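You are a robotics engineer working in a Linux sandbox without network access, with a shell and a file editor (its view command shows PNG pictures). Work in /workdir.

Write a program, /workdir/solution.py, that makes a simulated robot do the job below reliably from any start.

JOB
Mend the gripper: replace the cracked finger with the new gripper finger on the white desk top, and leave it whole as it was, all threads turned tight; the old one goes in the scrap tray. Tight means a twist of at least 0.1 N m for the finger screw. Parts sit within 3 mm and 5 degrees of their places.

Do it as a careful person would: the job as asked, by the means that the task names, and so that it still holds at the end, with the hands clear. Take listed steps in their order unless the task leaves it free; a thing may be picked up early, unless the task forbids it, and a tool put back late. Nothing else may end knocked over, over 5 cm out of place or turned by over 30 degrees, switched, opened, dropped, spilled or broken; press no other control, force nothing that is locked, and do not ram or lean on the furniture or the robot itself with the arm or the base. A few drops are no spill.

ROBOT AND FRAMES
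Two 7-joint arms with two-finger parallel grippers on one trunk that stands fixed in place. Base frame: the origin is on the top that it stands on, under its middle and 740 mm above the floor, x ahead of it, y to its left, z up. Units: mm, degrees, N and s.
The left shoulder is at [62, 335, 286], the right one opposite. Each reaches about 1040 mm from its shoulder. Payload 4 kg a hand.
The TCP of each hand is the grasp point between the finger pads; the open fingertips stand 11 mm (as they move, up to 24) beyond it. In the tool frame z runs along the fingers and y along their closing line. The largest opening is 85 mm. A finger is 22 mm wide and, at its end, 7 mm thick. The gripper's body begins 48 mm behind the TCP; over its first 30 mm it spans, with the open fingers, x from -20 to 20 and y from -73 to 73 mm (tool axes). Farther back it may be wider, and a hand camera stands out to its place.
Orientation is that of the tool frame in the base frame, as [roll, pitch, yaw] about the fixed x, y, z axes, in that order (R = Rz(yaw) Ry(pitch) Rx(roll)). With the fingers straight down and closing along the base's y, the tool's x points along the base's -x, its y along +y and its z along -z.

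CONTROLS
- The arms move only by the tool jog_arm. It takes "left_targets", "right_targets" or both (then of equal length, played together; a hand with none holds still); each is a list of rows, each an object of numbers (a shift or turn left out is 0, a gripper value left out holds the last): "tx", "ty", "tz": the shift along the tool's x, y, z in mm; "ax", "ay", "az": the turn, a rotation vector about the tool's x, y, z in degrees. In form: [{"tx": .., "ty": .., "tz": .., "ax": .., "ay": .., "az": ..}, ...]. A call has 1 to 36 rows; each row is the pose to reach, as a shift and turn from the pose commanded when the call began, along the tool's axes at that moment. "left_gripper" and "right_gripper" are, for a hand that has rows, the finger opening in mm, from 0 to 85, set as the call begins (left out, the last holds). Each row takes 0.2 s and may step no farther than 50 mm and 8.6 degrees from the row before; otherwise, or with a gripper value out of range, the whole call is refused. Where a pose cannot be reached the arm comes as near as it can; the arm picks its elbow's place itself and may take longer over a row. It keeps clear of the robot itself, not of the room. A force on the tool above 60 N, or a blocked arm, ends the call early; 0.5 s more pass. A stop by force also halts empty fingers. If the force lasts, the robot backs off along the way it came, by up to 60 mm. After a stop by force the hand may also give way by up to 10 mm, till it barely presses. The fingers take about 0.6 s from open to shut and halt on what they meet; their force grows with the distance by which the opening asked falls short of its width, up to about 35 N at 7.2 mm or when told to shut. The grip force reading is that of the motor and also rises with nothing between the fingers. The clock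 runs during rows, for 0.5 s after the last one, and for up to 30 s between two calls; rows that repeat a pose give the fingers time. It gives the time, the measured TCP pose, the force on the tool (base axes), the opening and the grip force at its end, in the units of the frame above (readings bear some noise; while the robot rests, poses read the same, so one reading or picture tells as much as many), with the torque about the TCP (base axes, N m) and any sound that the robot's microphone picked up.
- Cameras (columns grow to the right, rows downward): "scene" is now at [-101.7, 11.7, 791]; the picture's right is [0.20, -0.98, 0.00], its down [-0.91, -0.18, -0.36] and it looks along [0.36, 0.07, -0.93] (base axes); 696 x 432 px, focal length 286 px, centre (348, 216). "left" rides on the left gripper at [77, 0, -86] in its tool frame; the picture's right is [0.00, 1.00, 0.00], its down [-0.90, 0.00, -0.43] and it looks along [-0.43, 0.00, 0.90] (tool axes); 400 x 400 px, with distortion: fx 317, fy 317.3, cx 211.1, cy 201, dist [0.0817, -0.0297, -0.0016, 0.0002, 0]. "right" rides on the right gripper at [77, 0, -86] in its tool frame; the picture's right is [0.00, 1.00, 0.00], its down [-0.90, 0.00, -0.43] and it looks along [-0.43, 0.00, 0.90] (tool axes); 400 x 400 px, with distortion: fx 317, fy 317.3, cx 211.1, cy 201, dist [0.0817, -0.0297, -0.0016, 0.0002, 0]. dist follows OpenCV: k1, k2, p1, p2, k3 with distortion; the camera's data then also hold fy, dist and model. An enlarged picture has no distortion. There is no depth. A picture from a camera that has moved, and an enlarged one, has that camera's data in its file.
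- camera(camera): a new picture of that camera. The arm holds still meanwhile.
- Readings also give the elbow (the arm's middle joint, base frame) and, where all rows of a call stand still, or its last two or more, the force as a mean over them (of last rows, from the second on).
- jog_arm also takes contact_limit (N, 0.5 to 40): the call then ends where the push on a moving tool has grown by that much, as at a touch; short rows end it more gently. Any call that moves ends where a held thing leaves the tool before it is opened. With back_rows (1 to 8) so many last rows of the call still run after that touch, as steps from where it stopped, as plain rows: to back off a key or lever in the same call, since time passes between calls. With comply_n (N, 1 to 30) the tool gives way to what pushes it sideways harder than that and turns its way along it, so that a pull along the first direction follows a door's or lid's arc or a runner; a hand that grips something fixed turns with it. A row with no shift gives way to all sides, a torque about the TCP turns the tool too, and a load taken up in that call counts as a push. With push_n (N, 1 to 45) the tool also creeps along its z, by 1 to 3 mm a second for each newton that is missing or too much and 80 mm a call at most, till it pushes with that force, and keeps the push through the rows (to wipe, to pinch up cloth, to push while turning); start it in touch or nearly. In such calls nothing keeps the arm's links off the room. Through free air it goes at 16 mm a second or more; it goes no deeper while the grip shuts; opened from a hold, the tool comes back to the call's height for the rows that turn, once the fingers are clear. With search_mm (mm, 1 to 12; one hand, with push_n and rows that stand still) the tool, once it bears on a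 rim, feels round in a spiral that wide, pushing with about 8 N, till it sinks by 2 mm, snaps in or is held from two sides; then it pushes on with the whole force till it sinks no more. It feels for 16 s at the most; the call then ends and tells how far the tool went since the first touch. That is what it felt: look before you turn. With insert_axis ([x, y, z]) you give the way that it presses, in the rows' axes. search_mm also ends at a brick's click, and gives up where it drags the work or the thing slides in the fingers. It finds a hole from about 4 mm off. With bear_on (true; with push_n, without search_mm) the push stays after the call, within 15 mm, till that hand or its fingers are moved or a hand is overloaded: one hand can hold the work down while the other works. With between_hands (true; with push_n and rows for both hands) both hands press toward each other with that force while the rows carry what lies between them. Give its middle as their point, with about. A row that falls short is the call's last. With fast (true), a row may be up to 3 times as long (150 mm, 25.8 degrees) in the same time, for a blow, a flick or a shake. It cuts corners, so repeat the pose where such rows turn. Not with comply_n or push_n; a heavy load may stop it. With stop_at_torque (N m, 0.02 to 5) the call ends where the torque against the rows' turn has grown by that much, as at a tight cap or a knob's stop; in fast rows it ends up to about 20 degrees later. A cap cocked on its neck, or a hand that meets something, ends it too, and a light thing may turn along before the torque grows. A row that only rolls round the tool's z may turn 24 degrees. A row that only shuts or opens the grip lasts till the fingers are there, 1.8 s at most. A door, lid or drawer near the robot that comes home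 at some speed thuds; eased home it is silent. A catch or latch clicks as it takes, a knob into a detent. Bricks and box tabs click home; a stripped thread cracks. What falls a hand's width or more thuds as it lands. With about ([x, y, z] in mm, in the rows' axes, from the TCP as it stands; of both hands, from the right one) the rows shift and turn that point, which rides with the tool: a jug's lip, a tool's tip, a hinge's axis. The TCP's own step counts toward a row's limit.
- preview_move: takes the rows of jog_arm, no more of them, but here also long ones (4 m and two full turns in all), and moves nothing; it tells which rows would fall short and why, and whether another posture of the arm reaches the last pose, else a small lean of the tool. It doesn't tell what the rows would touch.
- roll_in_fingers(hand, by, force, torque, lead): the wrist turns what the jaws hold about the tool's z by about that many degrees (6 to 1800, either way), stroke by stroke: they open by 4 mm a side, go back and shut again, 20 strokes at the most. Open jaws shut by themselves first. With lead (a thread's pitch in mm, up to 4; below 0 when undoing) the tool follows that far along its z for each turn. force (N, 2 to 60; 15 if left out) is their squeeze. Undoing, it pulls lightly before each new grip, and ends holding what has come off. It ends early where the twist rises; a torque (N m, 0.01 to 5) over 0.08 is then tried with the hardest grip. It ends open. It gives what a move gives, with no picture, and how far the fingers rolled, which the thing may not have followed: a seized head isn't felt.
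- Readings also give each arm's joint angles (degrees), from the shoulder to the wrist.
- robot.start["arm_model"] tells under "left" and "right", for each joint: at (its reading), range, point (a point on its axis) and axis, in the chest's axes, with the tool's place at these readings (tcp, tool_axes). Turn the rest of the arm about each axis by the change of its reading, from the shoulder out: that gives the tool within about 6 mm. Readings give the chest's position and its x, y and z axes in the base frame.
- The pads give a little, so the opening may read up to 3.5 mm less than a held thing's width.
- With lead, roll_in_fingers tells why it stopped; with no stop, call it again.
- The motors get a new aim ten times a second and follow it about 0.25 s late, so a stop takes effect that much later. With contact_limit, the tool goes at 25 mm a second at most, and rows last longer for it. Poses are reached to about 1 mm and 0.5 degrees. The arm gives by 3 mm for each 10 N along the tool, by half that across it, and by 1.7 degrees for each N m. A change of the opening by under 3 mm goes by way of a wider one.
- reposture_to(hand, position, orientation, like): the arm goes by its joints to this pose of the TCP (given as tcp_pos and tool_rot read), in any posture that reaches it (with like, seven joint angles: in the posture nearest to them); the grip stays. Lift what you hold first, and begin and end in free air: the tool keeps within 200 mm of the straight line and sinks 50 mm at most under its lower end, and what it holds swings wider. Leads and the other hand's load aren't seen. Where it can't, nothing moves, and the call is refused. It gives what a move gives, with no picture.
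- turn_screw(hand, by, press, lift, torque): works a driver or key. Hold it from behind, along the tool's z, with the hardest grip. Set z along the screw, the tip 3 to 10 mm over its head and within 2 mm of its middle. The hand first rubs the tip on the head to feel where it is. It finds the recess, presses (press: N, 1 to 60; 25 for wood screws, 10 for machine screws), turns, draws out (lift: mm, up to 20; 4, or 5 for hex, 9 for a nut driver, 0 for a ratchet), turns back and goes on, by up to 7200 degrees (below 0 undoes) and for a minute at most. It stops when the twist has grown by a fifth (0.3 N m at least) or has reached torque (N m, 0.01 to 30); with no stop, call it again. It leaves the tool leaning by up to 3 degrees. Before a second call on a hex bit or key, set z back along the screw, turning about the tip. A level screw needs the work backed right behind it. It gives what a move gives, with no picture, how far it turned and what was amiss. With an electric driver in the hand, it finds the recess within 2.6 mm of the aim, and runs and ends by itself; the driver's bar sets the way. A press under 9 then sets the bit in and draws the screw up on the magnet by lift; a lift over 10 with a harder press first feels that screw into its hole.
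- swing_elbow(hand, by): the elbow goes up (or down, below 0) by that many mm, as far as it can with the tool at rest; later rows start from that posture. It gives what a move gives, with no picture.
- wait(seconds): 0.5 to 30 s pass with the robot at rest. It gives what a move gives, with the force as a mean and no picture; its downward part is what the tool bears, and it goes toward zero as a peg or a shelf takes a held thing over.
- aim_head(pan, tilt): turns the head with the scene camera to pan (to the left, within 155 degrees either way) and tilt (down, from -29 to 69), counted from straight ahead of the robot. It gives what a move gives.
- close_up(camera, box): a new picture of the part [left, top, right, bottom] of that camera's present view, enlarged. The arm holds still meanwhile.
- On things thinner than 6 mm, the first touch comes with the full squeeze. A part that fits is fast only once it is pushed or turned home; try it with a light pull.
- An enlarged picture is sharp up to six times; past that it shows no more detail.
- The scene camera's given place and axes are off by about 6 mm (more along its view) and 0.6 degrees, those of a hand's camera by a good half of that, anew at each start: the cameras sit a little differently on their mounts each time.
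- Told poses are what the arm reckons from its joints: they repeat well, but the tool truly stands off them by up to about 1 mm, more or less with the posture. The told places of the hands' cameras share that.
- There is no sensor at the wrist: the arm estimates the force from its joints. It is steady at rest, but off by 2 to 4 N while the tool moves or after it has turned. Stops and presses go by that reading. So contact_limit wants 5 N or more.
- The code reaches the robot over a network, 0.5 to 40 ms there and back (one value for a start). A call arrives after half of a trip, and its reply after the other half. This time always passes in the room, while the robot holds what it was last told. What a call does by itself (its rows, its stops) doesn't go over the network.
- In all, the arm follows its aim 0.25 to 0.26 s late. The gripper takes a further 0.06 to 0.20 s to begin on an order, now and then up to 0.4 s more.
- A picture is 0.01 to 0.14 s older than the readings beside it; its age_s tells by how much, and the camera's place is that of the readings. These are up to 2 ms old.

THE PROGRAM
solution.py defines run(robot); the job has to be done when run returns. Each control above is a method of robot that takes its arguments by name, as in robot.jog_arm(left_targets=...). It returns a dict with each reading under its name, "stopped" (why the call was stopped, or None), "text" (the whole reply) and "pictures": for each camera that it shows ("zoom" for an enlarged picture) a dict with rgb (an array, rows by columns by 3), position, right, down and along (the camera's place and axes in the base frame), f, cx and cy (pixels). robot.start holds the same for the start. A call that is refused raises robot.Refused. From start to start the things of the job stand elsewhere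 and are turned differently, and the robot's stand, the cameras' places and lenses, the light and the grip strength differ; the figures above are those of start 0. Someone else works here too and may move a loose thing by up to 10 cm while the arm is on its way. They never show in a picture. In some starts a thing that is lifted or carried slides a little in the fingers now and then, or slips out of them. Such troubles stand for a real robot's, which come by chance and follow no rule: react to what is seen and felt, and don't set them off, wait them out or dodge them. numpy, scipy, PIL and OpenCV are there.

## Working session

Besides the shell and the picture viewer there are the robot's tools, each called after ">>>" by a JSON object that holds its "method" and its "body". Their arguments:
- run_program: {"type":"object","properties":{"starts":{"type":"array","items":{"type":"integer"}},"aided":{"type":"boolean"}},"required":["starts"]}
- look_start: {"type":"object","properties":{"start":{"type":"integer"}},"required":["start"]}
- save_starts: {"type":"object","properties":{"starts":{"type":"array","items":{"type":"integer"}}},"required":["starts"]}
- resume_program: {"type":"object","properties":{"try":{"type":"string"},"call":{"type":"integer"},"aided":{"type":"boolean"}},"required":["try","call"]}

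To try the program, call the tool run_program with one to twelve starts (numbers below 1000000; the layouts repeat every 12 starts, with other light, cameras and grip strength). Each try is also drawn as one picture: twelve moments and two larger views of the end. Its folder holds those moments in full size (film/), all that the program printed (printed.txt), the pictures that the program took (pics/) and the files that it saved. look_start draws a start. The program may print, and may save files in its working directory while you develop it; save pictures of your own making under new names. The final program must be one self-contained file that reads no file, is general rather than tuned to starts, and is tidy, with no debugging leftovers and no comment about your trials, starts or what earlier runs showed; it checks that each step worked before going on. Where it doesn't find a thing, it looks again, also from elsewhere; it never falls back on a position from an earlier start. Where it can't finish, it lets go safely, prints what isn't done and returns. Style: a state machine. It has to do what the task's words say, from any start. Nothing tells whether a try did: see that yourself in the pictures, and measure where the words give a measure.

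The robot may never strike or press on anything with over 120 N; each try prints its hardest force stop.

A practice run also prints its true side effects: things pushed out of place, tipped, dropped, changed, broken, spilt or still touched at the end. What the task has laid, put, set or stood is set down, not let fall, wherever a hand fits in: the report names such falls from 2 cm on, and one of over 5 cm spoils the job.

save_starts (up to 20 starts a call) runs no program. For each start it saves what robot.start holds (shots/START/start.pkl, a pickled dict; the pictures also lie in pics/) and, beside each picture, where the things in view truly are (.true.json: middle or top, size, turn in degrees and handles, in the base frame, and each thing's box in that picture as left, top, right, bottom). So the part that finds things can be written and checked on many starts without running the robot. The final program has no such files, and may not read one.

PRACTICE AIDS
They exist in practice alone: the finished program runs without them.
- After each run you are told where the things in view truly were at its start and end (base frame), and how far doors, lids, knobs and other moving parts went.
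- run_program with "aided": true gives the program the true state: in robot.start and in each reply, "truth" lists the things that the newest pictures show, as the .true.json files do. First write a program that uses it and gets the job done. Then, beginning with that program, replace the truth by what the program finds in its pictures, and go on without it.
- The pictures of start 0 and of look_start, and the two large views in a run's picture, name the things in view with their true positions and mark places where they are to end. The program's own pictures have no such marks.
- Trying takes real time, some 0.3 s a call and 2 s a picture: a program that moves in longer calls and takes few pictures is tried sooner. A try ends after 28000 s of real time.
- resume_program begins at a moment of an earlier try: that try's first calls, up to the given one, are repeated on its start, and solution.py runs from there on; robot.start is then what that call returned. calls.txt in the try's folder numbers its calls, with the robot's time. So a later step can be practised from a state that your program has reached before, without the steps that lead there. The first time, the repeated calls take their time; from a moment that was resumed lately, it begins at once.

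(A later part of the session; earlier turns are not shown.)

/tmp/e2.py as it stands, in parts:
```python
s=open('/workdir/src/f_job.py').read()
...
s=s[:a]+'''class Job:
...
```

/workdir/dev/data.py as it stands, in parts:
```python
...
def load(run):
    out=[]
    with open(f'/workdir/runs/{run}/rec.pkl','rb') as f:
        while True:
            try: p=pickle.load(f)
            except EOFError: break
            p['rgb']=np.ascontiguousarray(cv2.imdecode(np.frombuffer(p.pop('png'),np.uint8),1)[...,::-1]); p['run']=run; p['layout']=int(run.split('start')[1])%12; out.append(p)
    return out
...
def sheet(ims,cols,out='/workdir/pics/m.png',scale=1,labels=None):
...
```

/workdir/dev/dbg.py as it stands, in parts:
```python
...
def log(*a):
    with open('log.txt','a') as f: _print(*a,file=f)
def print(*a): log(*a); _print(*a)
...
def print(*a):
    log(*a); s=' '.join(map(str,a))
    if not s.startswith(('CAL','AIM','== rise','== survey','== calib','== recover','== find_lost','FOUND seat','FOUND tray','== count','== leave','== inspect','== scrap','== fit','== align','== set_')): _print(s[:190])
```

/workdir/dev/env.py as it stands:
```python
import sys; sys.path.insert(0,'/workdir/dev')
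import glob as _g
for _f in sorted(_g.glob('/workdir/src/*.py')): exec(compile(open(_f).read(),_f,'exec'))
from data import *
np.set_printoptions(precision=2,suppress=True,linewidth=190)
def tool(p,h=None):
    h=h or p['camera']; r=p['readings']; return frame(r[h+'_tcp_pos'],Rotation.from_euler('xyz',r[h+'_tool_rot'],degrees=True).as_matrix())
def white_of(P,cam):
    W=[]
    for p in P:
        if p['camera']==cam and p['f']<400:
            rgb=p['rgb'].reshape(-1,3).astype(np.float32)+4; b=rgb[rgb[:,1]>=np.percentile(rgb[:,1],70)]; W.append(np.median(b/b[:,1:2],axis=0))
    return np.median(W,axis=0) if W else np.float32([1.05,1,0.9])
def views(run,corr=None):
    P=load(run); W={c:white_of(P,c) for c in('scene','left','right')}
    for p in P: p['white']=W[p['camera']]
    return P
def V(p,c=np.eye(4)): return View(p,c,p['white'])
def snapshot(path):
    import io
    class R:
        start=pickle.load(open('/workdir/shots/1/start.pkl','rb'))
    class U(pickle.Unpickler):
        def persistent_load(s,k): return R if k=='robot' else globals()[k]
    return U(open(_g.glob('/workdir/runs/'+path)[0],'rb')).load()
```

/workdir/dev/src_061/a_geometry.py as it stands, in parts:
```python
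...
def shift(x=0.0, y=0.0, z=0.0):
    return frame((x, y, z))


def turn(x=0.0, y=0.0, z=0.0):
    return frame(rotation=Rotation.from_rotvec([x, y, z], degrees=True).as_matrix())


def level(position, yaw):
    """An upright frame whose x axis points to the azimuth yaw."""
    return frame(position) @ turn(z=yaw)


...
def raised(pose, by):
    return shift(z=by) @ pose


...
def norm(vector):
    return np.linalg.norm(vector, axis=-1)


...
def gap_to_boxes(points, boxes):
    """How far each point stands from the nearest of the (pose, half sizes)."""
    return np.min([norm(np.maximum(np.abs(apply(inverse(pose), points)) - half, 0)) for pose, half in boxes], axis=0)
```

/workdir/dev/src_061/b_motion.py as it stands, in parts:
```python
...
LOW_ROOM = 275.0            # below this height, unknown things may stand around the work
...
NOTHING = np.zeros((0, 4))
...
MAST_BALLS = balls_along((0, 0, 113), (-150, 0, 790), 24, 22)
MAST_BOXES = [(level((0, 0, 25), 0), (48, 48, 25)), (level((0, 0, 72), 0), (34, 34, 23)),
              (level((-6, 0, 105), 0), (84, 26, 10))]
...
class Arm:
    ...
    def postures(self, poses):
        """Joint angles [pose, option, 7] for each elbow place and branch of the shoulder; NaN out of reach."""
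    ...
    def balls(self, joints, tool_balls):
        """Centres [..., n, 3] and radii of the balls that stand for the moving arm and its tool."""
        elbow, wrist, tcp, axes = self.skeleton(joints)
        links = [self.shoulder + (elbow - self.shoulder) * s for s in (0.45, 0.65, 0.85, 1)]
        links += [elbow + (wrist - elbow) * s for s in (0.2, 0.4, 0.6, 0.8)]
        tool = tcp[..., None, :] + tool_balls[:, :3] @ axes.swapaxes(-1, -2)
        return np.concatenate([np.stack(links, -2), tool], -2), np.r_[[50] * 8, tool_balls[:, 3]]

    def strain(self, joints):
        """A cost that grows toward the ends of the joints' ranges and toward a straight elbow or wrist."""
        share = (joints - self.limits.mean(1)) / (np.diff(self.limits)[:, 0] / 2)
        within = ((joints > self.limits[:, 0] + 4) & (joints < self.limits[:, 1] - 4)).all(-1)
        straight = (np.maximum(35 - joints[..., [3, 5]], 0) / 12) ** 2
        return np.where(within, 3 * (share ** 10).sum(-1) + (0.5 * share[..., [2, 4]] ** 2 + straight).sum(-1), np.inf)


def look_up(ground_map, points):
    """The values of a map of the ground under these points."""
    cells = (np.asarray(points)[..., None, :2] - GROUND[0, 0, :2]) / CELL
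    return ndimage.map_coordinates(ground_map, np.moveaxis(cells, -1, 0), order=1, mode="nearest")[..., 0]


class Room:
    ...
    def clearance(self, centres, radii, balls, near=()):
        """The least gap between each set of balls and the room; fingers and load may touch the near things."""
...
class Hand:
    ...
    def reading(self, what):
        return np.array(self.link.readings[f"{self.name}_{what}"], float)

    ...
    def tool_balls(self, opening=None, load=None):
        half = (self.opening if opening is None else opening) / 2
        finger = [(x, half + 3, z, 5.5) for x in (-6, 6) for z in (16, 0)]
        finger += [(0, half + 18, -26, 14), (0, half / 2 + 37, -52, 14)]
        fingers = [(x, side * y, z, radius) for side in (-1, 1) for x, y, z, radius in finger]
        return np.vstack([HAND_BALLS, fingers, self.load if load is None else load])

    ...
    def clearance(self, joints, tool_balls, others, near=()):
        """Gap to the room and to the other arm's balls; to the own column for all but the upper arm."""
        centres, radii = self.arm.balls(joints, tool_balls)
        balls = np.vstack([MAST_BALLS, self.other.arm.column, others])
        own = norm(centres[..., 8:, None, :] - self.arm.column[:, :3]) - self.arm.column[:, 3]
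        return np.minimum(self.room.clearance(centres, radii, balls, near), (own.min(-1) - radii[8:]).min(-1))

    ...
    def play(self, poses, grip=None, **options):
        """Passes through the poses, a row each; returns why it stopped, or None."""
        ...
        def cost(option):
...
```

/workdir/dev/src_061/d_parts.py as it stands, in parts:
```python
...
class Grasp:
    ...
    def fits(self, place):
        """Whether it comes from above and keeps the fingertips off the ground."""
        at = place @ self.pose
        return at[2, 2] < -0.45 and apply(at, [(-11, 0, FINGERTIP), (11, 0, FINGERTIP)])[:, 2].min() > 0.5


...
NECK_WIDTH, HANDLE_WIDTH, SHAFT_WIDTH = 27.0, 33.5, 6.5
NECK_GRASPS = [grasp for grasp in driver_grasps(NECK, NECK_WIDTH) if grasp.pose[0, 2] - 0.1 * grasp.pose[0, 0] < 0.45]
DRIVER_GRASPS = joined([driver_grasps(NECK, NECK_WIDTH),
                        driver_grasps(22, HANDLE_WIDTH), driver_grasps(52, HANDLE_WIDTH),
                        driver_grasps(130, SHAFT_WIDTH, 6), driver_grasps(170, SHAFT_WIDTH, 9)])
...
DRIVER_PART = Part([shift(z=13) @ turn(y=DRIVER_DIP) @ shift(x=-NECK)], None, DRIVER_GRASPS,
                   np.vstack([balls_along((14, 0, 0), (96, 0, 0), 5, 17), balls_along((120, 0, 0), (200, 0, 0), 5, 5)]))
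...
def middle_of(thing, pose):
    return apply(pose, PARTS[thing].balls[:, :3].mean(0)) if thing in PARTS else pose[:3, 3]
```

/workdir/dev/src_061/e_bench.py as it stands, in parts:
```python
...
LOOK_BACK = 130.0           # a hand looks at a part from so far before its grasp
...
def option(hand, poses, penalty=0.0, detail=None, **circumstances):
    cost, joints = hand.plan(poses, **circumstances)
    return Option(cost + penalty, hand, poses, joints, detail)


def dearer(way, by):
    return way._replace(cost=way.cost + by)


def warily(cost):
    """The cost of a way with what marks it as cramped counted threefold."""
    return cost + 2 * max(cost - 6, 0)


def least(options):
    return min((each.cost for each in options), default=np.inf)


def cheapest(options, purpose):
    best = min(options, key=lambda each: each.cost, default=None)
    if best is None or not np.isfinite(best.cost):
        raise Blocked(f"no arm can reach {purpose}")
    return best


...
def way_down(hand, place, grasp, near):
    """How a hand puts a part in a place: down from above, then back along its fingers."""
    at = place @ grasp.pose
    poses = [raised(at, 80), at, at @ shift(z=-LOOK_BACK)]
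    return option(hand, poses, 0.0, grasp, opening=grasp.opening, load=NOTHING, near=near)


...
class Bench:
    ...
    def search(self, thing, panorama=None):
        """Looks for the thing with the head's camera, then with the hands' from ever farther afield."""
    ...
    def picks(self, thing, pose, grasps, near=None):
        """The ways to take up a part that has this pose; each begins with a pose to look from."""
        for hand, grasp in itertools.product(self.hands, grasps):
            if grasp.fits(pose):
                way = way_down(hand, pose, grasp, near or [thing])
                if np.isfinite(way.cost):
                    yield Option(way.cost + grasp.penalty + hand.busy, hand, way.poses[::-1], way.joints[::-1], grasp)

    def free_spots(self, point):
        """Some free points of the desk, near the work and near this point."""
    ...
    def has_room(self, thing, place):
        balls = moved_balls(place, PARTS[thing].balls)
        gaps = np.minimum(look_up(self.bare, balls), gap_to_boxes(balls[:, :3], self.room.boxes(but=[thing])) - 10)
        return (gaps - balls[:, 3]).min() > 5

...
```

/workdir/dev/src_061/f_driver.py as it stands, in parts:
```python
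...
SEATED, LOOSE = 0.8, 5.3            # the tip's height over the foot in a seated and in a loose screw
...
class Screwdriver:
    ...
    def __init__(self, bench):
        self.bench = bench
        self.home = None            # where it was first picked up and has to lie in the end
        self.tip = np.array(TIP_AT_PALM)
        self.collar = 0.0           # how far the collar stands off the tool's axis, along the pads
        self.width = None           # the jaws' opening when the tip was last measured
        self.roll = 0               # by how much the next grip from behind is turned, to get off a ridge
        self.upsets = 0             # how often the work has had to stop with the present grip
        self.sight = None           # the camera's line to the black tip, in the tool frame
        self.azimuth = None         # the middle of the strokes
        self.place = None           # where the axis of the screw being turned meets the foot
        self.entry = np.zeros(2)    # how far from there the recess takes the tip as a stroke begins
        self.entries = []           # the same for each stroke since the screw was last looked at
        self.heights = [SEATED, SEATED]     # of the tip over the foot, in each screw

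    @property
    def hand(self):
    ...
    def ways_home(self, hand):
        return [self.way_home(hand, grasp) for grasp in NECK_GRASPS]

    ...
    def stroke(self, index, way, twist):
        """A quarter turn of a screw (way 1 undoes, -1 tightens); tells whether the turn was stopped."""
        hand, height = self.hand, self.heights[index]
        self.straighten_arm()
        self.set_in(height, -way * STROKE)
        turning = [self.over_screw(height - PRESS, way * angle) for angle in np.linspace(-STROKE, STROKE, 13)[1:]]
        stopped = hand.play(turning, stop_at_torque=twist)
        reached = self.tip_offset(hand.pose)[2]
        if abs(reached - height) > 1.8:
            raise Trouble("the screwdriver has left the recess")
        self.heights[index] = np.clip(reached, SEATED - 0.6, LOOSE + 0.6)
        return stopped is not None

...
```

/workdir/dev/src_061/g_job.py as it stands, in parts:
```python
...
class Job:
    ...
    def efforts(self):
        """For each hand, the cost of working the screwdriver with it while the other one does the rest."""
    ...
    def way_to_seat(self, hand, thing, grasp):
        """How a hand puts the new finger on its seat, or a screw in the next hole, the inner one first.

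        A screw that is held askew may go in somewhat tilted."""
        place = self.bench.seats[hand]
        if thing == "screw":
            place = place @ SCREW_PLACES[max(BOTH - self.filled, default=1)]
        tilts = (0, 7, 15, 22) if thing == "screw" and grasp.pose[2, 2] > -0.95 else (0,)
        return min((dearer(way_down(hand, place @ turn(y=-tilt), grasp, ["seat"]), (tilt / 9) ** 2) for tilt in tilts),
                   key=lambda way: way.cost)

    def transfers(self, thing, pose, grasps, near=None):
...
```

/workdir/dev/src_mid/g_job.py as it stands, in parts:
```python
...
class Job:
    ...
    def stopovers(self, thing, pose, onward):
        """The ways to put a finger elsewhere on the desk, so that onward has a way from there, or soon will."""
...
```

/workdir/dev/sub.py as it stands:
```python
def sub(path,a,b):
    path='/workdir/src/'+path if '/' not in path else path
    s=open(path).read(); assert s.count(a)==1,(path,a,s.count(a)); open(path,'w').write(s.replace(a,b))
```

```bash
cd /workdir && cat > dev/u1.py <<'E'
import glob,re,sys
for r in sorted(glob.glob('/workdir/runs/061*')+glob.glob('/workdir/runs/058*')):
    L=open(r+'/log.txt').read().split('\n'); st=None; seq=[]
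    print(r.split('/')[-1])
    def flush():
        if seq: print('   ',' '.join(seq))
        seq.clear()
    for l in L:
        if l.startswith('=='): flush(); st=l.split()[1]
        if st=='undo_screws':
            if l.startswith('AIM'): flush()
            if l.startswith('STROKE'):
                h=float(re.search(r'h ([\d.]+)',l)[1]); s=re.search(r'stop (\w)',l)[1]; sw=re.search(r'swing (-?\d+)',l)[1]; t=float(l.split('torque')[1].split(']')[0].split()[-1].strip('['))
                if h>2.9: seq.append('%.1f%s(%d)'%(h,'*'+sw if s=='T' else '',-10*t))
        if 'still holds' in l: print('    HOLDS')
    flush()
E
python3 dev/u1.py | cut -c1-210
```

```text
058_start100
    3.1(1) 3.3(2) 3.3(1) 3.7(0) 3.7(1) 4.1(1) 4.5(0) 4.5(0) 4.8(0) 5.2(0) 5.4(0) 5.5(1) 5.6(1) 5.6(0) 5.5(1)
    3.1(0) 3.2(0) 3.5(0) 3.8(0) 4.1(1) 4.3(0) 4.6(0) 4.8(0) 5.0(-1) 5.3(1) 5.5(0) 5.5(0) 5.4(1) 5.6(1)
058_start101
    3.0(0) 3.0(0) 3.5(-1) 3.7(-1) 3.9(-1) 4.2(0) 4.4(0) 4.7(1) 5.1(0) 5.1(-1) 5.4(0) 5.4(-3) 5.4(-2) 5.6(-2) 5.4(-3)
    3.3(-1) 3.3(-2) 3.7(0) 3.7(-1) 4.1(-1) 4.1(-1) 4.5(0) 5.0(-1) 5.0(-1) 5.4(-2) 5.3(-1) 5.3(-1) 5.5(0)
058_start102
    3.0(0) 3.3(-1) 3.4(1) 3.8(0) 3.8(0) 4.1(1) 4.5(0) 4.7(0) 4.8(0) 5.3(0) 5.5(1) 5.5(1) 5.6(-1) 5.7*25(1) 5.7*25(2)
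    3.0(0) 3.3(0) 3.7(0) 3.7(0) 4.2(-1) 4.3(0) 4.5(-1) 4.7(0) 5.0(1) 5.2(0) 5.7(0) 5.8(0) 5.8(2) 5.7*16(0) 5.6*24(-1)
058_start103
    3.1(2) 3.5(0) 3.7(2) 3.7(0) 4.2(1) 4.5(1) 4.5(2) 5.0(0) 5.3(2) 5.5(1) 5.2(0) 5.3(2) 5.4(1)
    3.1(2) 3.6(2) 3.7(1) 4.0(2) 4.2(0) 4.5(-2) 4.7(0) 4.9(0) 5.2(2) 5.3(2) 5.2(0) 5.2(0) 5.3(-1)
058_start87
    3.2(1) 3.4(-2) 3.7(0) 3.7(2) 4.2(0) 4.2*-23(1) 4.3(1) 4.4(0) 4.8(0) 5.2(-1) 5.5(0) 5.6*21(3) 5.4(0) 5.6*-43(-1) 5.4*-37(0)
    3.0(2) 3.1(1) 3.3(0) 3.6(-1) 4.0(0) 4.2(0) 4.4(1) 4.7(0) 4.8*13(1) 4.8(1) 5.1(0) 5.3(0) 5.4(0) 5.6(1) 5.4(0) 5.3*-5(2)
058_start89
    3.3(2) 3.4(2) 3.5*33(1) 3.9(3) 4.2*1(2) 4.1*11(2) 4.1*8(3) 4.1(0) 4.5*30(3)
    3.0(3) 3.4(4) 3.6*48(3) 3.7(2) 4.2*14(1) 4.2(2) 4.1*48(2) 4.5*26(2) 5.5*18(3) 4.8(2) 5.1*22(3) 5.0*25(2) 5.9(2) 5.3*45(2) 5.4(0) 5.1*-3(3)
    HOLDS
    4.8(2) 5.1*20(2) 5.2(2) 5.3*31(2) 5.4(1) 5.5*14(1) 5.5(1) 5.4(1)
    5.3(1) 5.4(2) 5.6*17(3) 5.4(2) 5.6*31(3) 5.5*-3(3)
058_start93
    3.2(2) 3.3(2) 3.6(0) 3.8(0) 4.1(0) 4.4(1) 4.8(1) 4.7(0) 5.0(0) 5.3(0) 5.3(1) 5.3(1) 5.5(0) 5.4(0)
    3.1(1) 3.5(1) 3.5(0) 3.6(2) 3.8(2) 4.4(1) 4.5(0) 4.8(1) 4.8*-11(2) 5.0(1) 5.3(1) 5.4(-1) 5.4*11(1) 5.3*12(0) 5.3*18(2)
058_start95
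    3.2(0) 3.5(0) 3.6(1) 3.9(0) 4.1(-1) 4.5(0) 4.6(2) 4.8*21(2) 5.0(-1) 4.8(3) 5.1(-1) 5.1*49(3)
    3.2(1) 3.3(-1) 3.7(1) 4.0(2) 4.0(0) 4.2*-23(2) 4.3(1) 4.6(0) 4.9(-1) 5.1(2) 5.2(1) 5.4(0) 5.1(0) 5.1(0)
058_start96
    3.0(2) 3.1(1) 3.3(0) 3.5(2) 3.0(1) 3.0(0) 3.3(0) 3.7(0) 3.7(0) 4.2(0) 4.2(2) 4.4(0) 4.5(2) 4.4(1) 4.5(1)
    3.1(1) 3.4(1) 3.7(2) 3.7(1) 4.1(2) 4.2(1) 4.4(2) 4.3(2) 4.4(0) 4.3(3) 4.5(1)
058_start97
    3.1(-2) 3.1(0) 3.5(0) 3.7(0) 3.9(0) 4.2(-1) 4.4(-1) 4.6(0) 5.1(0) 5.3(0) 5.3(-1) 5.3(0) 5.4(-1) 5.4(-2)
    2.9(-1) 3.0(0) 3.5(-2) 3.6(-2) 4.2(-2) 4.4(1) 4.4(-2) 4.7(0) 4.9(0) 5.1(0) 5.3(-1) 5.2(-1) 5.4(-1) 5.3(-2)
058_start98
    3.2(1) 3.4(0) 3.6(-1) 4.0(1) 4.1(-1) 4.6(-1) 4.8(-1) 4.7(0) 5.1(0) 5.5(1) 5.6(-1) 5.8(0) 5.5(1) 5.6(0)
    3.1(0) 3.2(-1) 3.4(1) 3.7(0) 4.0(0) 4.5(0) 4.6(-1) 4.6(0) 5.1(-1) 5.1(0) 5.5(1) 5.4(0) 5.7(-1) 5.6(0) 5.7*-43(2) 5.9*-36(0)
058_start99
    3.0(0) 3.3(-2) 3.5(1) 3.8(0) 4.1(1) 4.2(0) 4.5(0) 4.8(0) 4.9(0) 5.4(0) 5.4(0) 5.2(0) 5.6(1) 5.5(2)
    3.2(0) 3.6(0) 3.7(-1) 4.1(0) 4.2(0) 4.4(1) 4.8(1) 5.1(0) 5.2(1) 5.3(1) 5.4(-1) 5.3(0) 5.3(0)
061_start102
    3.3(0) 3.7(-1) 3.5(-1) 3.6(0) 4.0(0) 4.3(0) 4.5(0) 4.7(1) 5.0(0) 5.3(0) 5.0(0) 5.0(-1) 5.1(0)
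    3.5(0) 3.4(0) 3.7(-1) 4.1(2) 4.2(0) 4.5(0) 4.6(0) 5.0(-1) 5.1(0) 5.2(0) 5.2(0) 5.0(1)
061_start104
    3.0(0) 3.4(-1) 3.6(1) 3.9(-2) 3.9(-1) 4.2(0) 4.5(0) 4.9(2) 5.0(0) 5.3(0) 5.4(-1) 5.3(-2) 5.2*35(1)
    3.1(0) 3.3(-1) 3.4(-1) 3.7(1) 4.1(-2) 4.4(0) 4.5(0) 4.6*-24(2) 4.8(0) 5.1(0) 5.3(0) 5.3(0) 5.1(0) 5.2(0)
061_start105
    3.6(0) 3.8(-1) 4.2(1) 4.4(0) 4.5(0) 4.9(2) 5.3(0) 5.3(1) 5.4(1) 5.5*-43(0) 5.4*-39(1) 5.4*-34(0)
    3.1(0) 3.4(1) 3.4*-2(2) 3.5*49(4) 3.9(2)
    4.2(-1) 4.2(3) 4.6(2) 4.8(0) 5.1(0) 5.4(0) 5.6(0) 5.4*34(0) 5.4*39(2) 5.9*-42(3)
061_start106
061_start107
    3.2(-1) 3.6(0) 3.6(0) 3.9(-1) 4.3(0) 4.4(-1) 4.6(1) 4.9(-1) 5.3(0) 5.3(-1) 5.3(0) 5.1(-1) 5.1(1)
    3.0(0) 3.2(-1) 3.3(-1) 3.7(0) 4.0(1) 4.3(0) 4.5(-1) 4.8(0) 4.9(-1) 5.3(0) 5.3(0) 5.4(1) 5.2(-1) 5.3(0)
061_start108
    3.0(1) 3.3(0) 3.6(0) 3.8(0) 3.9(1) 4.3(2) 4.6(0) 4.6(1) 5.0(0) 5.3(1) 5.3(1) 5.2(0) 5.3(1) 5.3(1)
    3.0(0) 3.3(1) 3.4(0) 3.8(1) 3.9(1) 4.1(0) 4.4(0) 4.7(0) 4.8(0) 5.2(0) 5.2(2) 5.2(0) 5.2(0) 5.3(0)
061_start109
    3.0(4) 3.1(4) 3.5(5) 3.6*39(3) 3.8*10(3) 3.7*29(3) 3.9*11(3) 3.9*18(4) 5.0*-7(4) 5.2*2(3) 5.0*2(3) 4.0*26(4) 5.0*7(2)
    3.1(4) 3.1(4) 3.5(3) 3.8*16(3) 4.6*-12(3) 3.7*11(2) 3.8*26(4) 4.5*-12(4)
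    HOLDS
    4.0*4(4) 5.0*-1(4) 4.2*6(3) 5.3*-10(3) 4.2*36(4) 4.5*23(4) 4.7*28(4)
    3.8*21(3) 3.6*21(4) 4.6*-13(3) 4.7*-2(3) 4.6*-6(3) 3.9*49(3) 3.9*14(3) 4.0*17(2) 4.8*-5(3)
    HOLDS
    4.8*27(3) 5.9*11(3) 4.9*26(4) 5.6*-0(3) 5.1*17(4) 5.2*17(4)
    5.0*3(3) 5.1*-13(3) 5.0*-15(3) 3.9*26(3) 5.1*30(3) 4.3*32(4)
    HOLDS
    4.0*28(3) 5.1*1(3) 4.1*8(3) 4.2*15(3) 5.4*-4(3) 4.4*28(4) 4.6*26(3) 4.4*3(3)
    3.5*33(3) 3.5*17(4) 4.8*-4(3) 3.7*43(4) 3.8*10(4) 4.9*-0(3)
    HOLDS
    5.3*-1(3) 5.9*-12(3) 5.5*-0(2) 5.5*1(2) 5.7*1(3) 5.5*1(4)
    5.1*14(4) 5.1*39(3) 5.4*-7(3) 5.3*9(3) 5.4*10(4) 5.4*30(3)
    HOLDS
    5.7*1(5) 5.9*-23(2) 5.5*23(3) 5.7*39(3) 5.6*10(3) 5.6*37(3)
    5.6*-4(3) 5.5*27(3) 5.9*12(3) 5.6*20(3) 5.8*7(4) 5.6*4(4)
061_start110
    2.9(0) 3.2(1) 3.4(0) 3.6(2) 4.1(1) 4.3(-1) 4.5(0) 4.5(-1) 4.6(0) 4.7(0) 4.7(1)
    3.1(2) 3.1(-1) 3.5(0) 3.7(0) 3.9(0) 4.4(0) 4.5(0) 4.3(0) 4.5(0) 4.6(2)
061_start112
    3.0(0) 3.4(2) 3.7(2) 4.0(1) 4.3(1) 4.2(1) 4.8(1) 5.0(-1) 5.2(0) 5.2(0) 5.1(0) 5.2(0)
    3.4(0) 3.5(0) 3.7(0) 3.9(0) 4.0(0) 4.4(3) 4.6(0) 5.0(0) 5.2(1) 5.4(-1) 5.2(1) 5.3(0) 5.3*-23(1)
061_start113
    3.0(3) 3.1(2) 3.3(1) 3.5(0) 3.7*48(3) 4.0(1) 4.2(1) 4.4(1) 4.7*9(2) 4.7*15(3) 4.8(2) 5.2(2) 5.1*6(3) 5.4(1) 5.3(2) 5.5(0) 5.5(1)
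    3.0(1) 3.3(1) 3.5(2) 3.6(2) 3.8(2) 4.2(2) 4.4(2) 4.7(2) 5.0(2) 5.2(3) 5.2(1) 5.4(1) 5.2(1) 5.1(1)
061_start87
    3.5(1) 3.4(-1) 3.7(1) 4.0(0) 4.2(0) 3.7(0) 3.9(0) 4.3(0) 4.4(0)
    3.2(0) 3.5(0) 3.7(0) 4.0(0) 4.3(0) 4.5(0) 4.5(0) 4.7(0) 4.7(2) 4.6(0)
    HOLDS
    5.5(0) 5.3(1) 5.4(0) 5.2(0) 5.4(1) 5.4(0)
    5.4*49(3) 5.4(2) 5.4(1) 5.5(1) 5.4(1) 5.4(1)
061_start99
    3.0(-1) 3.4(1) 3.7(-1) 3.9(0) 4.2(-2) 4.0(0) 4.2(1) 4.7(-1) 4.8(0) 4.9(1) 4.8(0) 5.0(1) 4.9(0)
    3.0(-1) 3.1(0) 3.7(2) 3.5(-1) 4.0(0) 4.2(2) 4.3(2) 4.7(1) 4.8(-1) 4.9(-1) 5.0*12(0) 5.2*17(0) 5.1*27(0) 5.1*35(0)
```

```bash
cd /workdir && awk '/== tighten_screws/{f=1} f' runs/061_start109/log.txt | grep -E "^(STROKE|==|AIM)" | cut -c1-62 | head -70
```

```text
== tighten_screws call 701 t 1249 cpu 40
AIM 1 [0.11 0.08 0.  ]
STROKE h 5.70 stop True swing -36 torque [-0.17  0.06  0.41] t
STROKE h 5.30 stop False swing -49 torque [-0.24  0.27  0.27] 
STROKE h 5.00 stop False swing -49 torque [-0.09  0.15  0.21] 
STROKE h 4.90 stop False swing -49 torque [ 0.32 -0.07  0.34] 
STROKE h 4.50 stop False swing -49 torque [0.03 0.16 0.27] tip
STROKE h 4.50 stop False swing -49 torque [-0.24 -0.08  0.29] 
STROKE h 4.20 stop True swing -34 torque [-0.13 -0.01  0.37] t
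STROKE h 3.60 stop False swing -49 torque [0.15 0.07 0.31] tip
STROKE h 3.60 stop False swing -49 torque [ 0.08 -0.05  0.34] 
STROKE h 3.30 stop True swing -32 torque [-0.11  0.13  0.33] t
STROKE h 3.21 stop False swing -49 torque [-0.17  0.14  0.18] 
AIM 0 [-0.07 -0.    0.  ]
STROKE h 5.51 stop False swing -49 torque [-0.33  0.19  0.28] 
STROKE h 5.10 stop False swing -49 torque [-0.54  0.31  0.19] 
STROKE h 4.90 stop False swing -49 torque [-0.16 -0.07  0.34] 
STROKE h 4.80 stop False swing -49 torque [-0.1   0.27  0.27] 
STROKE h 4.40 stop True swing -38 torque [-0.36  0.07  0.31] t
STROKE h 4.20 stop False swing -49 torque [-0.03  0.48  0.19] 
STROKE h 4.00 stop False swing -49 torque [0.11 0.29 0.26] tip
STROKE h 3.80 stop True swing -20 torque [-0.3  -0.11  0.39] t
STROKE h 3.70 stop True swing -40 torque [-0.32  0.06  0.25] t
STROKE h 3.50 stop True swing -38 torque [-0.13  0.3   0.33] t
STROKE h 3.30 stop False swing -49 torque [-0.03  0.2   0.25] 
STROKE h 3.30 stop True swing -35 torque [-0.03  0.37  0.38] t
STROKE h 2.70 stop True swing -43 torque [-0.31  0.15  0.32] t
STROKE h 2.50 stop True swing -47 torque [0.09 0.07 0.37] tip 
STROKE h 2.30 stop True swing -12 torque [-0.17  0.12  0.19] t
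STROKE h 2.20 stop False swing -49 torque [-0.2   0.63  0.29] 
STROKE h 2.00 stop False swing -49 torque [-0.33  0.42  0.34] 
STROKE h 1.80 stop True swing -46 torque [-0.18  0.28  0.3 ] t
STROKE h 1.50 stop False swing -49 torque [-0.13  0.33  0.24] 
STROKE h 1.20 stop True swing -43 torque [-0.13  0.33  0.38] t
STROKE h 1.20 stop True swing 8 torque [-0.12  0.1  -0.01] tip
AIM 1 [-0.03 -0.37  0.  ]
STROKE h 2.70 stop False swing -49 torque [-0.26  0.07  0.3 ] 
STROKE h 2.80 stop False swing -49 torque [0.12 0.09 0.31] tip
STROKE h 2.30 stop False swing -49 torque [-0.29  0.06  0.29] 
STROKE h 2.01 stop True swing -36 torque [-0.3   0.01  0.3 ] t
STROKE h 1.70 stop False swing -49 torque [-0.12  0.04  0.31] 
STROKE h 1.50 stop False swing -49 torque [ 0.02 -0.01  0.19] 
STROKE h 1.40 stop True swing -48 torque [-0.03 -0.08  0.36] t
STROKE h 1.20 stop True swing -19 torque [-0.05  0.09  0.12] t
== check_screws call 850 t 1589 cpu 42
AIM 0 [-0.12 -0.13  0.  ]
STROKE h 0.90 stop True swing 3 torque [ 0.08  0.13 -0.05] tip
STROKE h 0.80 stop True swing -5 torque [-0.07 -0.1   0.14] ti
AIM 1 [0.23 0.02 0.  ]
STROKE h 0.90 stop True swing -24 torque [0.03 0.   0.15] tip 
STROKE h 0.90 stop True swing -30 torque [-0.09 -0.08  0.27] t
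== pass_driver_back call 883 t 1632 cpu 42
== lay_driver call 893 t 1655 cpu 43
== inspect call 903 t 1673 cpu 44
== leave call 909 t 1676 cpu 45
```

```bash
cd /workdir && cat dev/rec.py dev/data.py | head -60; sed -n '118,135p' runs/061_start109/log.txt | cut -c1-260
```

```text
# ---- recording of pictures with the truth (development only)
import pickle
_rec=[]
_call2=Link.call
def _recorded(self,control,**k):
    o=_call2(self,control,**k)
    if control in('close_up','camera'):
        key='zoom' if control=='close_up' else k['camera']; p=dict(o['pictures'][key])
        p['png']=cv2.imencode('.png',p.pop('rgb')[...,::-1])[1].tobytes()
        p.update(tag=getattr(self,'tag',''),camera=k['camera'],control=control,truth=o.get('truth'),n=getattr(self,'n',0),
                 readings={a:b for a,b in self.readings.items() if a.startswith(('left_','right_','time'))})
        with open('rec.pkl','ab') as f: pickle.dump(p,f)
    return o
Link.call=_recorded
import pickle,glob,cv2,numpy as np
LAYOUTS=[((110,69,90),(174,-121,86),(191,181,179),(248,50,54),(44,-176,39)),
((190,-69,-90),(44,112,-66),(209,-229,-33),(91,-64,-70),(213,232,-92)),
((190,-269,-90),(116,-109,-176),(189,-438,-2),(82,-191,-54),(246,14,-85)),
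((190,-269,-90),(309,-158,-145),(110,-446,-23),(76,-143,-81),(211,25,62)),
((190,-169,-90),(113,12,-32),(261,-330,-7),(13,-127,-108),(238,148,-106)),
((190,-69,-90),(79,186,-1),(239,-158,26),(69,-147,-59),(242,201,-80)),
((190,-169,-90),(126,57,-124),(226,-271,-25),(19,-166,-121),(253,94,113)),
((140,-119,-90),(83,78,-1),(91,-221,4),(12,-115,-110),(208,186,-101)),
((410,169,90),(530,-202,33),(408,358,-173),(564,54,64),(370,-132,91)),
((190,-69,-90),(98,194,15),(210,-186,-13),(91,98,-104),(243,173,-105)),
((110,69,90),(193,-88,64),(233,220,-148),(266,-21,93),(41,-184,-178)),
((110,69,90),(222,-95,-131),(226,225,161),(244,67,103),(53,-170,95))]   # cracked, new, driver, holder, tray
def load(run):
    out=[]
    with open(f'/workdir/runs/{run}/rec.pkl','rb') as f:
        while True:
            try: p=pickle.load(f)
            except EOFError: break
            p['rgb']=np.ascontiguousarray(cv2.imdecode(np.frombuffer(p.pop('png'),np.uint8),1)[...,::-1]); p['run']=run; p['layout']=int(run.split('start')[1])%12; out.append(p)
    return out
def runs(pat='03[56]_*'): return sorted((r.split('/')[-2] for r in glob.glob(f'/workdir/runs/{pat}/rec.pkl')),key=lambda r:(int(r.split('start')[1])%12,r))
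def sheet(ims,cols,out='/workdir/pics/m.png',scale=1,labels=None):
    ims=[np.ascontiguousarray(i) if i.ndim==3 else np.dstack([i]*3) for i in ims]
    if scale!=1: ims=[cv2.resize(i,None,fx=scale,fy=scale,interpolation=cv2.INTER_AREA if scale<1 else cv2.INTER_CUBIC) for i in ims]
    h=max(i.shape[0] for i in ims); w=max(i.shape[1] for i in ims); W=np.zeros((h*((len(ims)+cols-1)//cols),w*cols,3),np.uint8)
    for k,i in enumerate(ims):
        i=i.copy()
        if labels: cv2.putText(i,str(labels[k]),(2,12),0,.4,(0,255,255))
        W[k//cols*h:k//cols*h+i.shape[0],k%cols*w:k%cols*w+i.shape[1]]=i
    cv2.imwrite(out,W[...,::-1])
AIM 0 [ 0.29 -0.43  0.  ]
  78 jog_a t 145.1 l [190.5, -89.4, 244.9] [-180.0, -0.2, -138.5] F [0.3, 0.3, -2.0] op 28.8 37.8 q [62, 22, -14, 92, 6, 67, 61]   
  79 jog_a t 146.0 l [189.7, -89.4, 239.9] [179.9, -0.2, -138.5] F [0.3, 1.7, 4.7] op 28.8 37.9 q [62, 22, -14, 92, 6, 66, 60]   
IN [-0.25  0.23  2.1 ] aim [-0.58 -0.02 -1.8 ]
  80 jog_a t 148.9 l [190.2, -89.0, 239.0] [179.9, -0.4, -40.4] F [0.5, 1.6, 6.2] op 28.8 37.4 q [78, 21, 8, 94, -3, 65, -29]   
STROKE h 1.20 stop False swing 49 torque [ 0.17 -0.18 -0.6 ] tip [ -0.59  -0.49 155.8 ] place [ 0.29 -0.43  0.  ] room 178
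  81 jog_a t 152.3 l [190.3, -89.1, 244.1] [180.0, -0.3, -138.5] F [-0.1, -0.2, -0.8] op 28.8 37.7 q [63, 22, -13, 92, 5, 67, 61]   
  82 jog_a t 153.3 l [189.7, -89.0, 239.0] [-179.9, -0.3, -138.4] F [0.0, -0.1, 4.1] op 28.8 38.4 q [63, 22, -13, 93, 5, 66, 61]   
IN [-0.09  0.04  1.2 ] aim [-0.58  0.17 -1.4 ]
  83 jog_a t 156.2 l [189.8, -89.0, 239.3] [180.0, -0.5, -40.5] F [1.0, 2.3, 4.1] op 28.8 37.9 q [78, 21, 8, 94, -3, 65, -30]   
STROKE h 1.50 stop False swing 49 torque [ 0.18 -0.12 -0.44] tip [ -0.59  -0.49 155.8 ] place [ 0.29 -0.43  0.  ] room 178
  84 jog_a t 159.6 l [190.4, -89.4, 244.6] [179.9, -0.3, -138.3] F [0.6, 0.0, -3.3] op 28.8 38.2 q [63, 22, -13, 92, 5, 67, 61]   
  85 jog_a t 160.5 l [189.7, -89.2, 240.3] [-180.0, -0.3, -138.3] F [-0.2, 0.4, 4.4] op 28.8 38.0 q [63, 22, -13, 93, 5, 66, 61]   
IN [-0.27  0.05  2.5 ] aim [-0.41  0.1  -1.1 ]
  86 jog_a t 163.4 l [190.0, -89.0, 239.5] [179.9, -0.5, -40.4] F [1.1, 1.6, 6.1] op 28.8 38.0 q [78, 21, 8, 94, -3, 65, -30]   
STROKE h 1.70 stop False swing 49 torque [ 0.17 -0.28 -0.43] tip [ -0.59  -0.49 155.8 ] place [ 0.29 -0.43  0.  ] room 178
  87 jog_a t 166.7 l [190.7, -89.0, 244.8] [-179.8, -0.6, -138.4] F [0.4, 1.1, -1.2] op 28.8 37.7 q [64, 21, -11, 92, 4, 66, 62]   
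  88 jog_a t 167.7 l [189.7, -88.6, 240.3] [-179.8, -0.5, -138.3] F [-0.2, 1.8, 5.3] op 28.8 37.6 q [64, 21, -11, 93, 4, 66, 62]   
```

```bash
cd /workdir && cat > dev/q4.py <<'E'
exec(open('/workdir/dev/env.py').read())
job=snapshot('061_start106/snap_0082_pick_driver.pkl'); b=job.bench; room=b.room
pose=b.places['screwdriver']; print(pose, b.places['seat'], b.lost)
for hand in b.hands:
    rows=[]
    for gi,g in enumerate(DRIVER_GRASPS):
        if not g.fits(pose): continue
        at=pose@g.pose; poses=[raised(at,80),at,at@shift(z=-LOOK_BACK)]
        J=hand.arm.postures(np.array(poses)); cost=hand.arm.strain(J).max(0); cost[(np.abs(np.diff(J,axis=0))>150).any((0,2))]=np.inf
        ok=np.isfinite(cost)
        if not ok.any(): rows.append((-999,gi,'noik')); continue
        tb=hand.tool_balls(g.opening,NOTHING)
        gap=hand.clearance(J[:,ok],tb,hand.other.arm.upright,['screwdriver']); k=gap.min(0).argmax(); pi=gap[:,k].argmin()
        c,r=hand.arm.balls(J[:,ok][pi,k],tb); h=c[:,2]
        unk=np.max([h-LOW_ROOM,0.9*(95+0.45*h-look_up(room.remote,c)),look_up(room.bare,c)-8],axis=0)-r
        parts={'unk':unk,'mastbox':gap_to_boxes(c,MAST_BOXES)-r,'seat':gap_to_boxes(c,room.things['seat'])-r,'mast':(norm(c[:,None]-MAST_BALLS[:,:3])-MAST_BALLS[:,3]).min(1)-r,'col':(norm(c[8:,None]-hand.arm.column[:,:3])-52).min(1)-r[8:]}
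        rows.append((gap.min(0).max(),gi,'pose%d cost %.1f '%(pi,cost[ok][k])+' '.join('%s %.0f(%d)'%(n,v.min(),v.argmin()) for n,v in parts.items())))
    print(hand.name,len(rows))
    for row in sorted(rows,reverse=True)[:14]: print('  %.1f g%d(along %d) %s'%(row[0],row[1],row[1]//70,row[2]))
print(len(list(b.picks('screwdriver',pose,DRIVER_GRASPS))), len(b.free_spots(middle_of('screwdriver',pose))))
E
python3 dev/q4.py; python3 - <<'E'
import sys; sys.path.insert(0,'/workdir/dev')
from data import *
P=load('061_start106'); ims=[p['rgb'] for p in P[-4:]]; print([(p['camera'],p['control'],p['rgb'].shape) for p in P[-4:]])
sheet(ims[-3:],3)
E
```

```text
[[ -0.82  -0.24  -0.52 110.51]
 [  0.2   -0.97   0.13  66.24]
 [ -0.53   0.     0.85 108.53]
 [  0.     0.     0.     1.  ]] [[ -0.01  -1.     0.   109.94]
 [  1.    -0.01   0.    68.77]
 [  0.     0.     1.    74.  ]
 [  0.     0.     0.     1.  ]] set()
left 310
  15.6 g281(along 4) pose1 cost 2.0 unk 40(8) mastbox 16(22) seat 68(25) mast 46(16) col 137(13)
  11.4 g291(along 4) pose1 cost 2.1 unk 65(22) mastbox 11(22) seat 61(17) mast 27(16) col 131(13)
  11.4 g290(along 4) pose1 cost 2.1 unk 18(17) mastbox 11(21) seat 67(29) mast 50(21) col 131(14)
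  8.5 g220(along 3) pose1 cost 2.4 unk 57(17) mastbox 8(21) seat 46(29) mast 18(21) col 123(14)
  8.5 g221(along 3) pose1 cost 3.9 unk 76(21) mastbox 8(22) seat 35(17) mast 18(22) col 123(13)
  8.4 g211(along 3) pose1 cost 3.5 unk 71(22) mastbox 8(22) seat 46(25) mast 27(16) col 127(13)
  8.4 g210(along 3) pose1 cost 1.0 unk 33(17) mastbox 8(21) seat 46(29) mast 34(21) col 127(14)
  3.3 g231(along 3) pose2 cost 2.6 unk 3(10) mastbox 74(29) seat 171(25) mast 79(17) col 171(13)
  2.9 g20(along 0) pose1 cost 1.5 unk 52(8) mastbox 3(27) seat 30(29) mast 11(3) col 123(14)
  2.9 g21(along 0) pose1 cost 3.9 unk 52(8) mastbox 3(33) seat 30(25) mast 15(34) col 123(13)
  1.1 g1(along 0) pose1 cost 2.2 unk 89(21) mastbox 1(33) seat 29(25) mast 6(22) col 122(13)
  1.1 g0(along 0) pose1 cost 2.2 unk 73(17) mastbox 1(27) seat 29(29) mast 6(21) col 122(14)
  0.9 g90(along 1) pose1 cost 2.9 unk 110(15) mastbox 1(27) seat 2(23) mast 9(21) col 124(14)
  0.9 g91(along 1) pose1 cost 3.9 unk 118(8) mastbox 1(33) seat 2(31) mast 9(22) col 124(13)
right 310
  31.1 g295(along 4) pose1 cost 1.1 unk 45(21) mastbox 31(33) seat 66(25) mast 57(5) col 361(14)
  29.7 g314(along 4) pose1 cost 2.3 unk 43(17) mastbox 30(27) seat 65(29) mast 37(5) col 350(13)
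  28.4 g215(along 3) pose1 cost 1.0 unk 49(21) mastbox 28(31) seat 45(25) mast 52(22) col 353(14)
  28.1 g224(along 3) pose1 cost 0.9 unk 55(17) mastbox 28(23) seat 45(29) mast 39(21) col 344(13)
  28.1 g225(along 3) pose1 cost 1.5 unk 63(21) mastbox 28(31) seat 43(17) mast 39(22) col 344(14)
  26.9 g244(along 3) pose0 cost 0.5 unk 111(16) mastbox 51(23) seat 84(29) mast 27(21) col 334(13)
  24.5 g334(along 4) pose1 cost 0.1 unk 60(34) mastbox 26(21) seat 64(29) mast 37(21) col 340(13)
  21.6 g299(along 4) pose2 cost 2.9 unk 22(11) mastbox 127(31) seat 147(25) mast 51(2) col 441(23)
  21.0 g315(along 4) pose1 cost 0.8 unk 48(21) mastbox 30(33) seat 40(17) mast 49(22) col 350(8)
  20.6 g264(along 3) pose1 cost 0.2 unk 85(16) mastbox 27(28) seat 40(18) mast 21(21) col 326(13)
  20.1 g58(along 0) pose1 cost 1.2 unk 73(17) mastbox 23(23) seat 20(30) mast 37(27) col 333(19)
  19.5 g285(along 4) pose2 cost 1.1 unk 20(10) mastbox 106(31) seat 172(25) mast 60(4) col 429(23)
  17.3 g245(along 3) pose1 cost 1.2 unk 81(21) mastbox 28(31) seat 17(17) mast 27(22) col 334(14)
  16.8 g294(along 4) pose1 cost 1.3 unk 17(17) mastbox 31(27) seat 66(29) mast 34(5) col 361(13)
67 12
[('scene', 'close_up', (432, 696, 3)), ('left', 'close_up', (400, 400, 3)), ('left', 'close_up', (400, 400, 3)), ('left', 'close_up', (400, 400, 3))]
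```

View /workdir/pics/m.png

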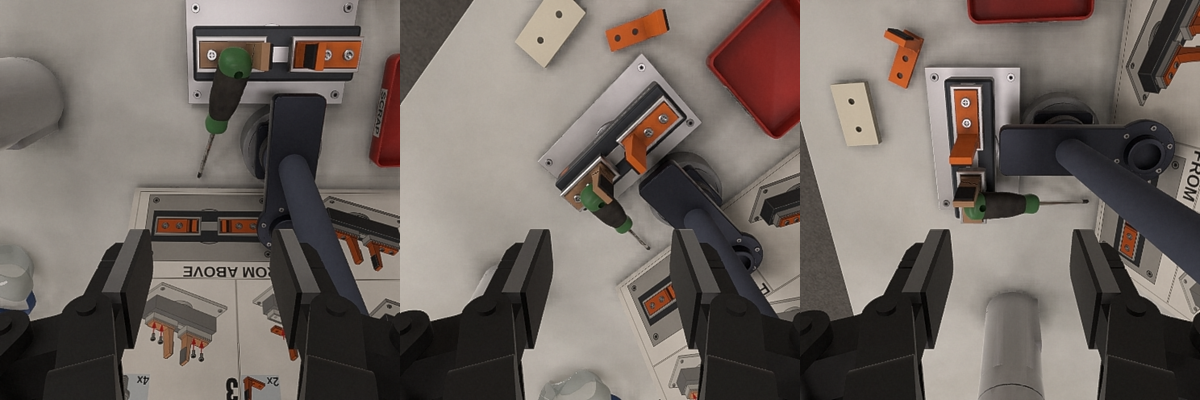

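```bash
cd /workdir && cat > dev/q5.py <<'E'
exec(open('/workdir/dev/env.py').read())
job=snapshot('061_start106/snap_0082_pick_driver.pkl'); b=job.bench; room=b.room
thing='screwdriver'; pose=b.places[thing]
print('efforts',{h.name:v for h,v in job.efforts().items()}, 'ways home',{h.name:least(job.driver.ways_home(h)) for h in b.hands}, job.driver.home[:3,3], [len(h.shunned) for h in b.hands])
picks=sorted(b.picks(thing,pose,DRIVER_GRASPS),key=lambda p:p.cost)[:50]
print([(p.hand.name[0],DRIVER_GRASPS.index(p.detail),round(p.cost,1)) for p in picks])
spots=b.free_spots(middle_of(thing,pose)); rest=DRIVER_PART.rests[0]
for s in spots:
    out=[]
    for yaw in range(0,360,45):
        place=level(s,yaw)@rest
        if not b.has_room(thing,place): out.append('-'); continue
        w=least([dearer(p,way_down(p.hand,place,p.detail,[thing]).cost) for p in picks if p.detail.fits(place)])
        out.append('%.0f/%.0f'%(w,least(b.picks(thing,place,NECK_GRASPS))))
    print(s,out)
E
python3 dev/q5.py
```

```text
efforts {'left': np.float64(inf), 'right': np.float64(inf)} ways home {'left': np.float64(2.2907170175299347), 'right': np.float64(0.2704486190377145)} [321.18 274.71  17.71] [0, 0]
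[('r', 14, np.float64(2.9)), ('r', 15, np.float64(3.6)), ('r', 4, np.float64(3.7)), ('r', 34, np.float64(4.0)), ('r', 35, np.float64(4.7)), ('r', 5, np.float64(4.7)), ('l', 20, np.float64(4.9)), ('r', 20, np.float64(5.0)), ('r', 144, np.float64(5.4)), ('r', 154, np.float64(5.5)), ('r', 84, np.float64(5.7)), ('r', 25, np.float64(5.7)), ('r', 54, np.float64(5.7)), ('r', 21, np.float64(5.7)), ('r', 24, np.float64(5.8)), ('r', 155, np.float64(6.2)), ('r', 104, np.float64(6.2)), ('r', 145, np.float64(6.2)), ('r', 85, np.float64(6.3)), ('r', 174, np.float64(6.6)), ('l', 21, np.float64(6.7)), ('r', 105, np.float64(6.8)), ('r', 175, np.float64(7.2)), ('r', 164, np.float64(7.7)), ('r', 55, np.float64(8.1)), ('r', 194, np.float64(8.1)), ('r', 165, np.float64(8.3)), ('r', 224, np.float64(8.3)), ('r', 195, np.float64(8.7)), ('r', 244, np.float64(8.9)), ('r', 58, np.float64(9.1)), ('r', 225, np.float64(9.2)), ('l', 210, np.float64(9.3)), ('r', 210, np.float64(9.7)), ('r', 220, np.float64(10.2)), ('r', 211, np.float64(10.3)), ('r', 245, np.float64(10.3)), ('l', 220, np.float64(10.4)), ('r', 214, np.float64(10.4)), ('r', 215, np.float64(10.6)), ('r', 240, np.float64(10.7)), ('r', 264, np.float64(10.7)), ('r', 59, np.float64(10.9)), ('l', 211, np.float64(11.3)), ('r', 241, np.float64(11.5)), ('r', 231, np.float64(11.5)), ('r', 314, np.float64(11.9)), ('r', 281, np.float64(12.0)), ('r', 294, np.float64(12.2)), ('l', 231, np.float64(12.2))]
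[100. 180.   0.] ['7/2', '-', '-', '-', '4/2', '-', '-', '-']
[180. 180.   0.] ['4/0', '-', '-', '3/0', '3/0', '-', '-', '4/0']
[  0. 160.   0.] ['-', '-', '-', '-', '-', '-', '-', '-']
[240.  80.   0.] ['-', '-', '-', '-', '-', '-', '-', '-']
[260. 160.   0.] ['-', '-', '3/0', '3/0', '-', '-', '4/1', '-']
[220. 240.   0.] ['3/0', '3/0', '3/0', '3/0', '6/0', '5/1', '6/1', '4/0']
[140. 240.   0.] ['4/0', '4/2', '3/2', '-', '6/1', '9/2', '-', '-']
[ 40. 220.   0.] ['6/4', '-', '-', '6/2', '8/4', '-', '-', '-']
[280. 280.   0.] ['-', '-', '3/0', '-', '-', '-', '5/1', '-']
[ 180. -180.    0.] ['-', '-', '-', '-', '-', '-', '-', '-']
[180. 300.   0.] ['-', '4/1', '-', '-', '-', 'inf/2', '-', '-']
[-40. 240.   0.] ['-', '-', '-', '-', '-', '-', '10/4', '-']
```

```bash
cd /workdir && cat dev/sub.py && python3 - <<'E'
import sys; sys.path.insert(0,'dev')
from sub import sub
sub('f_driver','''            yield option(hand, poses, abs(aside) / 200, azimuth, opening=HANDLE_WIDTH, load=load, near=["seat"])
''','''            yield option(hand, poses, abs(aside) / 200, azimuth,
                         opening=HANDLE_WIDTH, load=load, near=["seat", "screwdriver"])
''') if False else None
E
grep -n "near=\[\"seat\"\]" src/*.py; grep -n "def stroke" -A3 dev/spy.py; grep -n "stroke" dev/spy.py
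```

```text
def sub(path,a,b):
    path='/workdir/src/'+path if '/' not in path else path
    s=open(path).read(); assert s.count(a)==1,(path,a,s.count(a)); open(path,'w').write(s.replace(a,b))
src/f_driver.py:81:            yield option(hand, poses, abs(aside) / 200, azimuth, opening=HANDLE_WIDTH, load=load, near=["seat"])
src/f_driver.py:271:        postures = hand.plan([pose], near=["seat"])[1]
16:_spy(Screwdriver,'stroke',lambda s,r,i,*a,**k: log('STROKE h %.2f'%s.heights[i],'stop',r,'swing %.0f'%wrap(heading(s.hand.pose[:3,0])-s.azimuth),'torque',s.hand.reading('wrist_torque'),'tip',s.tip,'place',apply(inverse(s.bench.seats[s.hand]),s.place)-HOLES[i],'room %.0f'%s.hand.elbow_room(s.hand.joints)))
```

```bash
cd /workdir && python3 - <<'E'
import sys; sys.path.insert(0,'dev')
from sub import sub
sub('f_driver.py','''            yield option(hand, poses, abs(aside) / 200, azimuth, opening=HANDLE_WIDTH, load=load, near=["seat"])
''','''            yield option(hand, poses, abs(aside) / 200, azimuth,
                         opening=HANDLE_WIDTH, load=load, near=["seat", "screwdriver"])
''')
sub('f_driver.py','''        self.heights = [SEATED, SEATED]     # of the tip over the foot, in each screw
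''','''        self.heights = [SEATED, SEATED]     # of the tip over the foot, in each screw
        self.drags = [0.0]          # the twist read at the end of each stroke that ran freely
''')
sub('f_driver.py','''        """A quarter turn of a screw (way 1 undoes, -1 tightens); tells whether the turn was stopped."""
''','''        """A quarter turn of a screw (way 1 undoes, -1 tightens); tells whether the turn was stopped.

        A twist that the wrist also reads in free strokes is mere drag, and is allowed for."""
''')
sub('f_driver.py','''        stopped = hand.play(turning, stop_at_torque=twist)
''','''        stopped = hand.play(turning, stop_at_torque=twist + float(np.clip(np.median(self.drags[-5:]) - 0.1, 0, 0.4)))
        if not stopped:
            self.drags.append(-way * hand.reading("wrist_torque")[2])
''')
sub('g_job.py','''        return min((dearer(way_down(hand, place @ turn(y=-tilt), grasp, ["seat"]), (tilt / 9) ** 2) for tilt in tilts),
                   key=lambda way: way.cost)
''','''        return min((dearer(way_down(hand, place @ turn(y=-tilt), grasp, ["seat", thing]), (tilt / 9) ** 2)
                    for tilt in tilts), key=lambda way: way.cost)
''')
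E
cat >> dev/q5.py <<'E'
import time; t=time.time()
ef=job.efforts()
def onward(pose): return [p._replace(cost=warily(p.cost)+ef[p.hand.other]) for p in b.picks(thing,pose,NECK_GRASPS)]
best=cheapest(list(b.stopovers(thing,pose,onward)),'x'); print(best.cost,best.hand.name,DRIVER_GRASPS.index(best.detail),best.stopover[:3,3],time.time()-t)
E
python3 dev/q5.py | (head -1; tail -1); awk 'length>120' src/*.py
```

```text
efforts {'left': np.float64(0.8802916597914308), 'right': np.float64(2.345792604883948)} ways home {'left': np.float64(2.2907170175299347), 'right': np.float64(0.2704486190377145)} [321.18 274.71  17.71] [0, 0]
```

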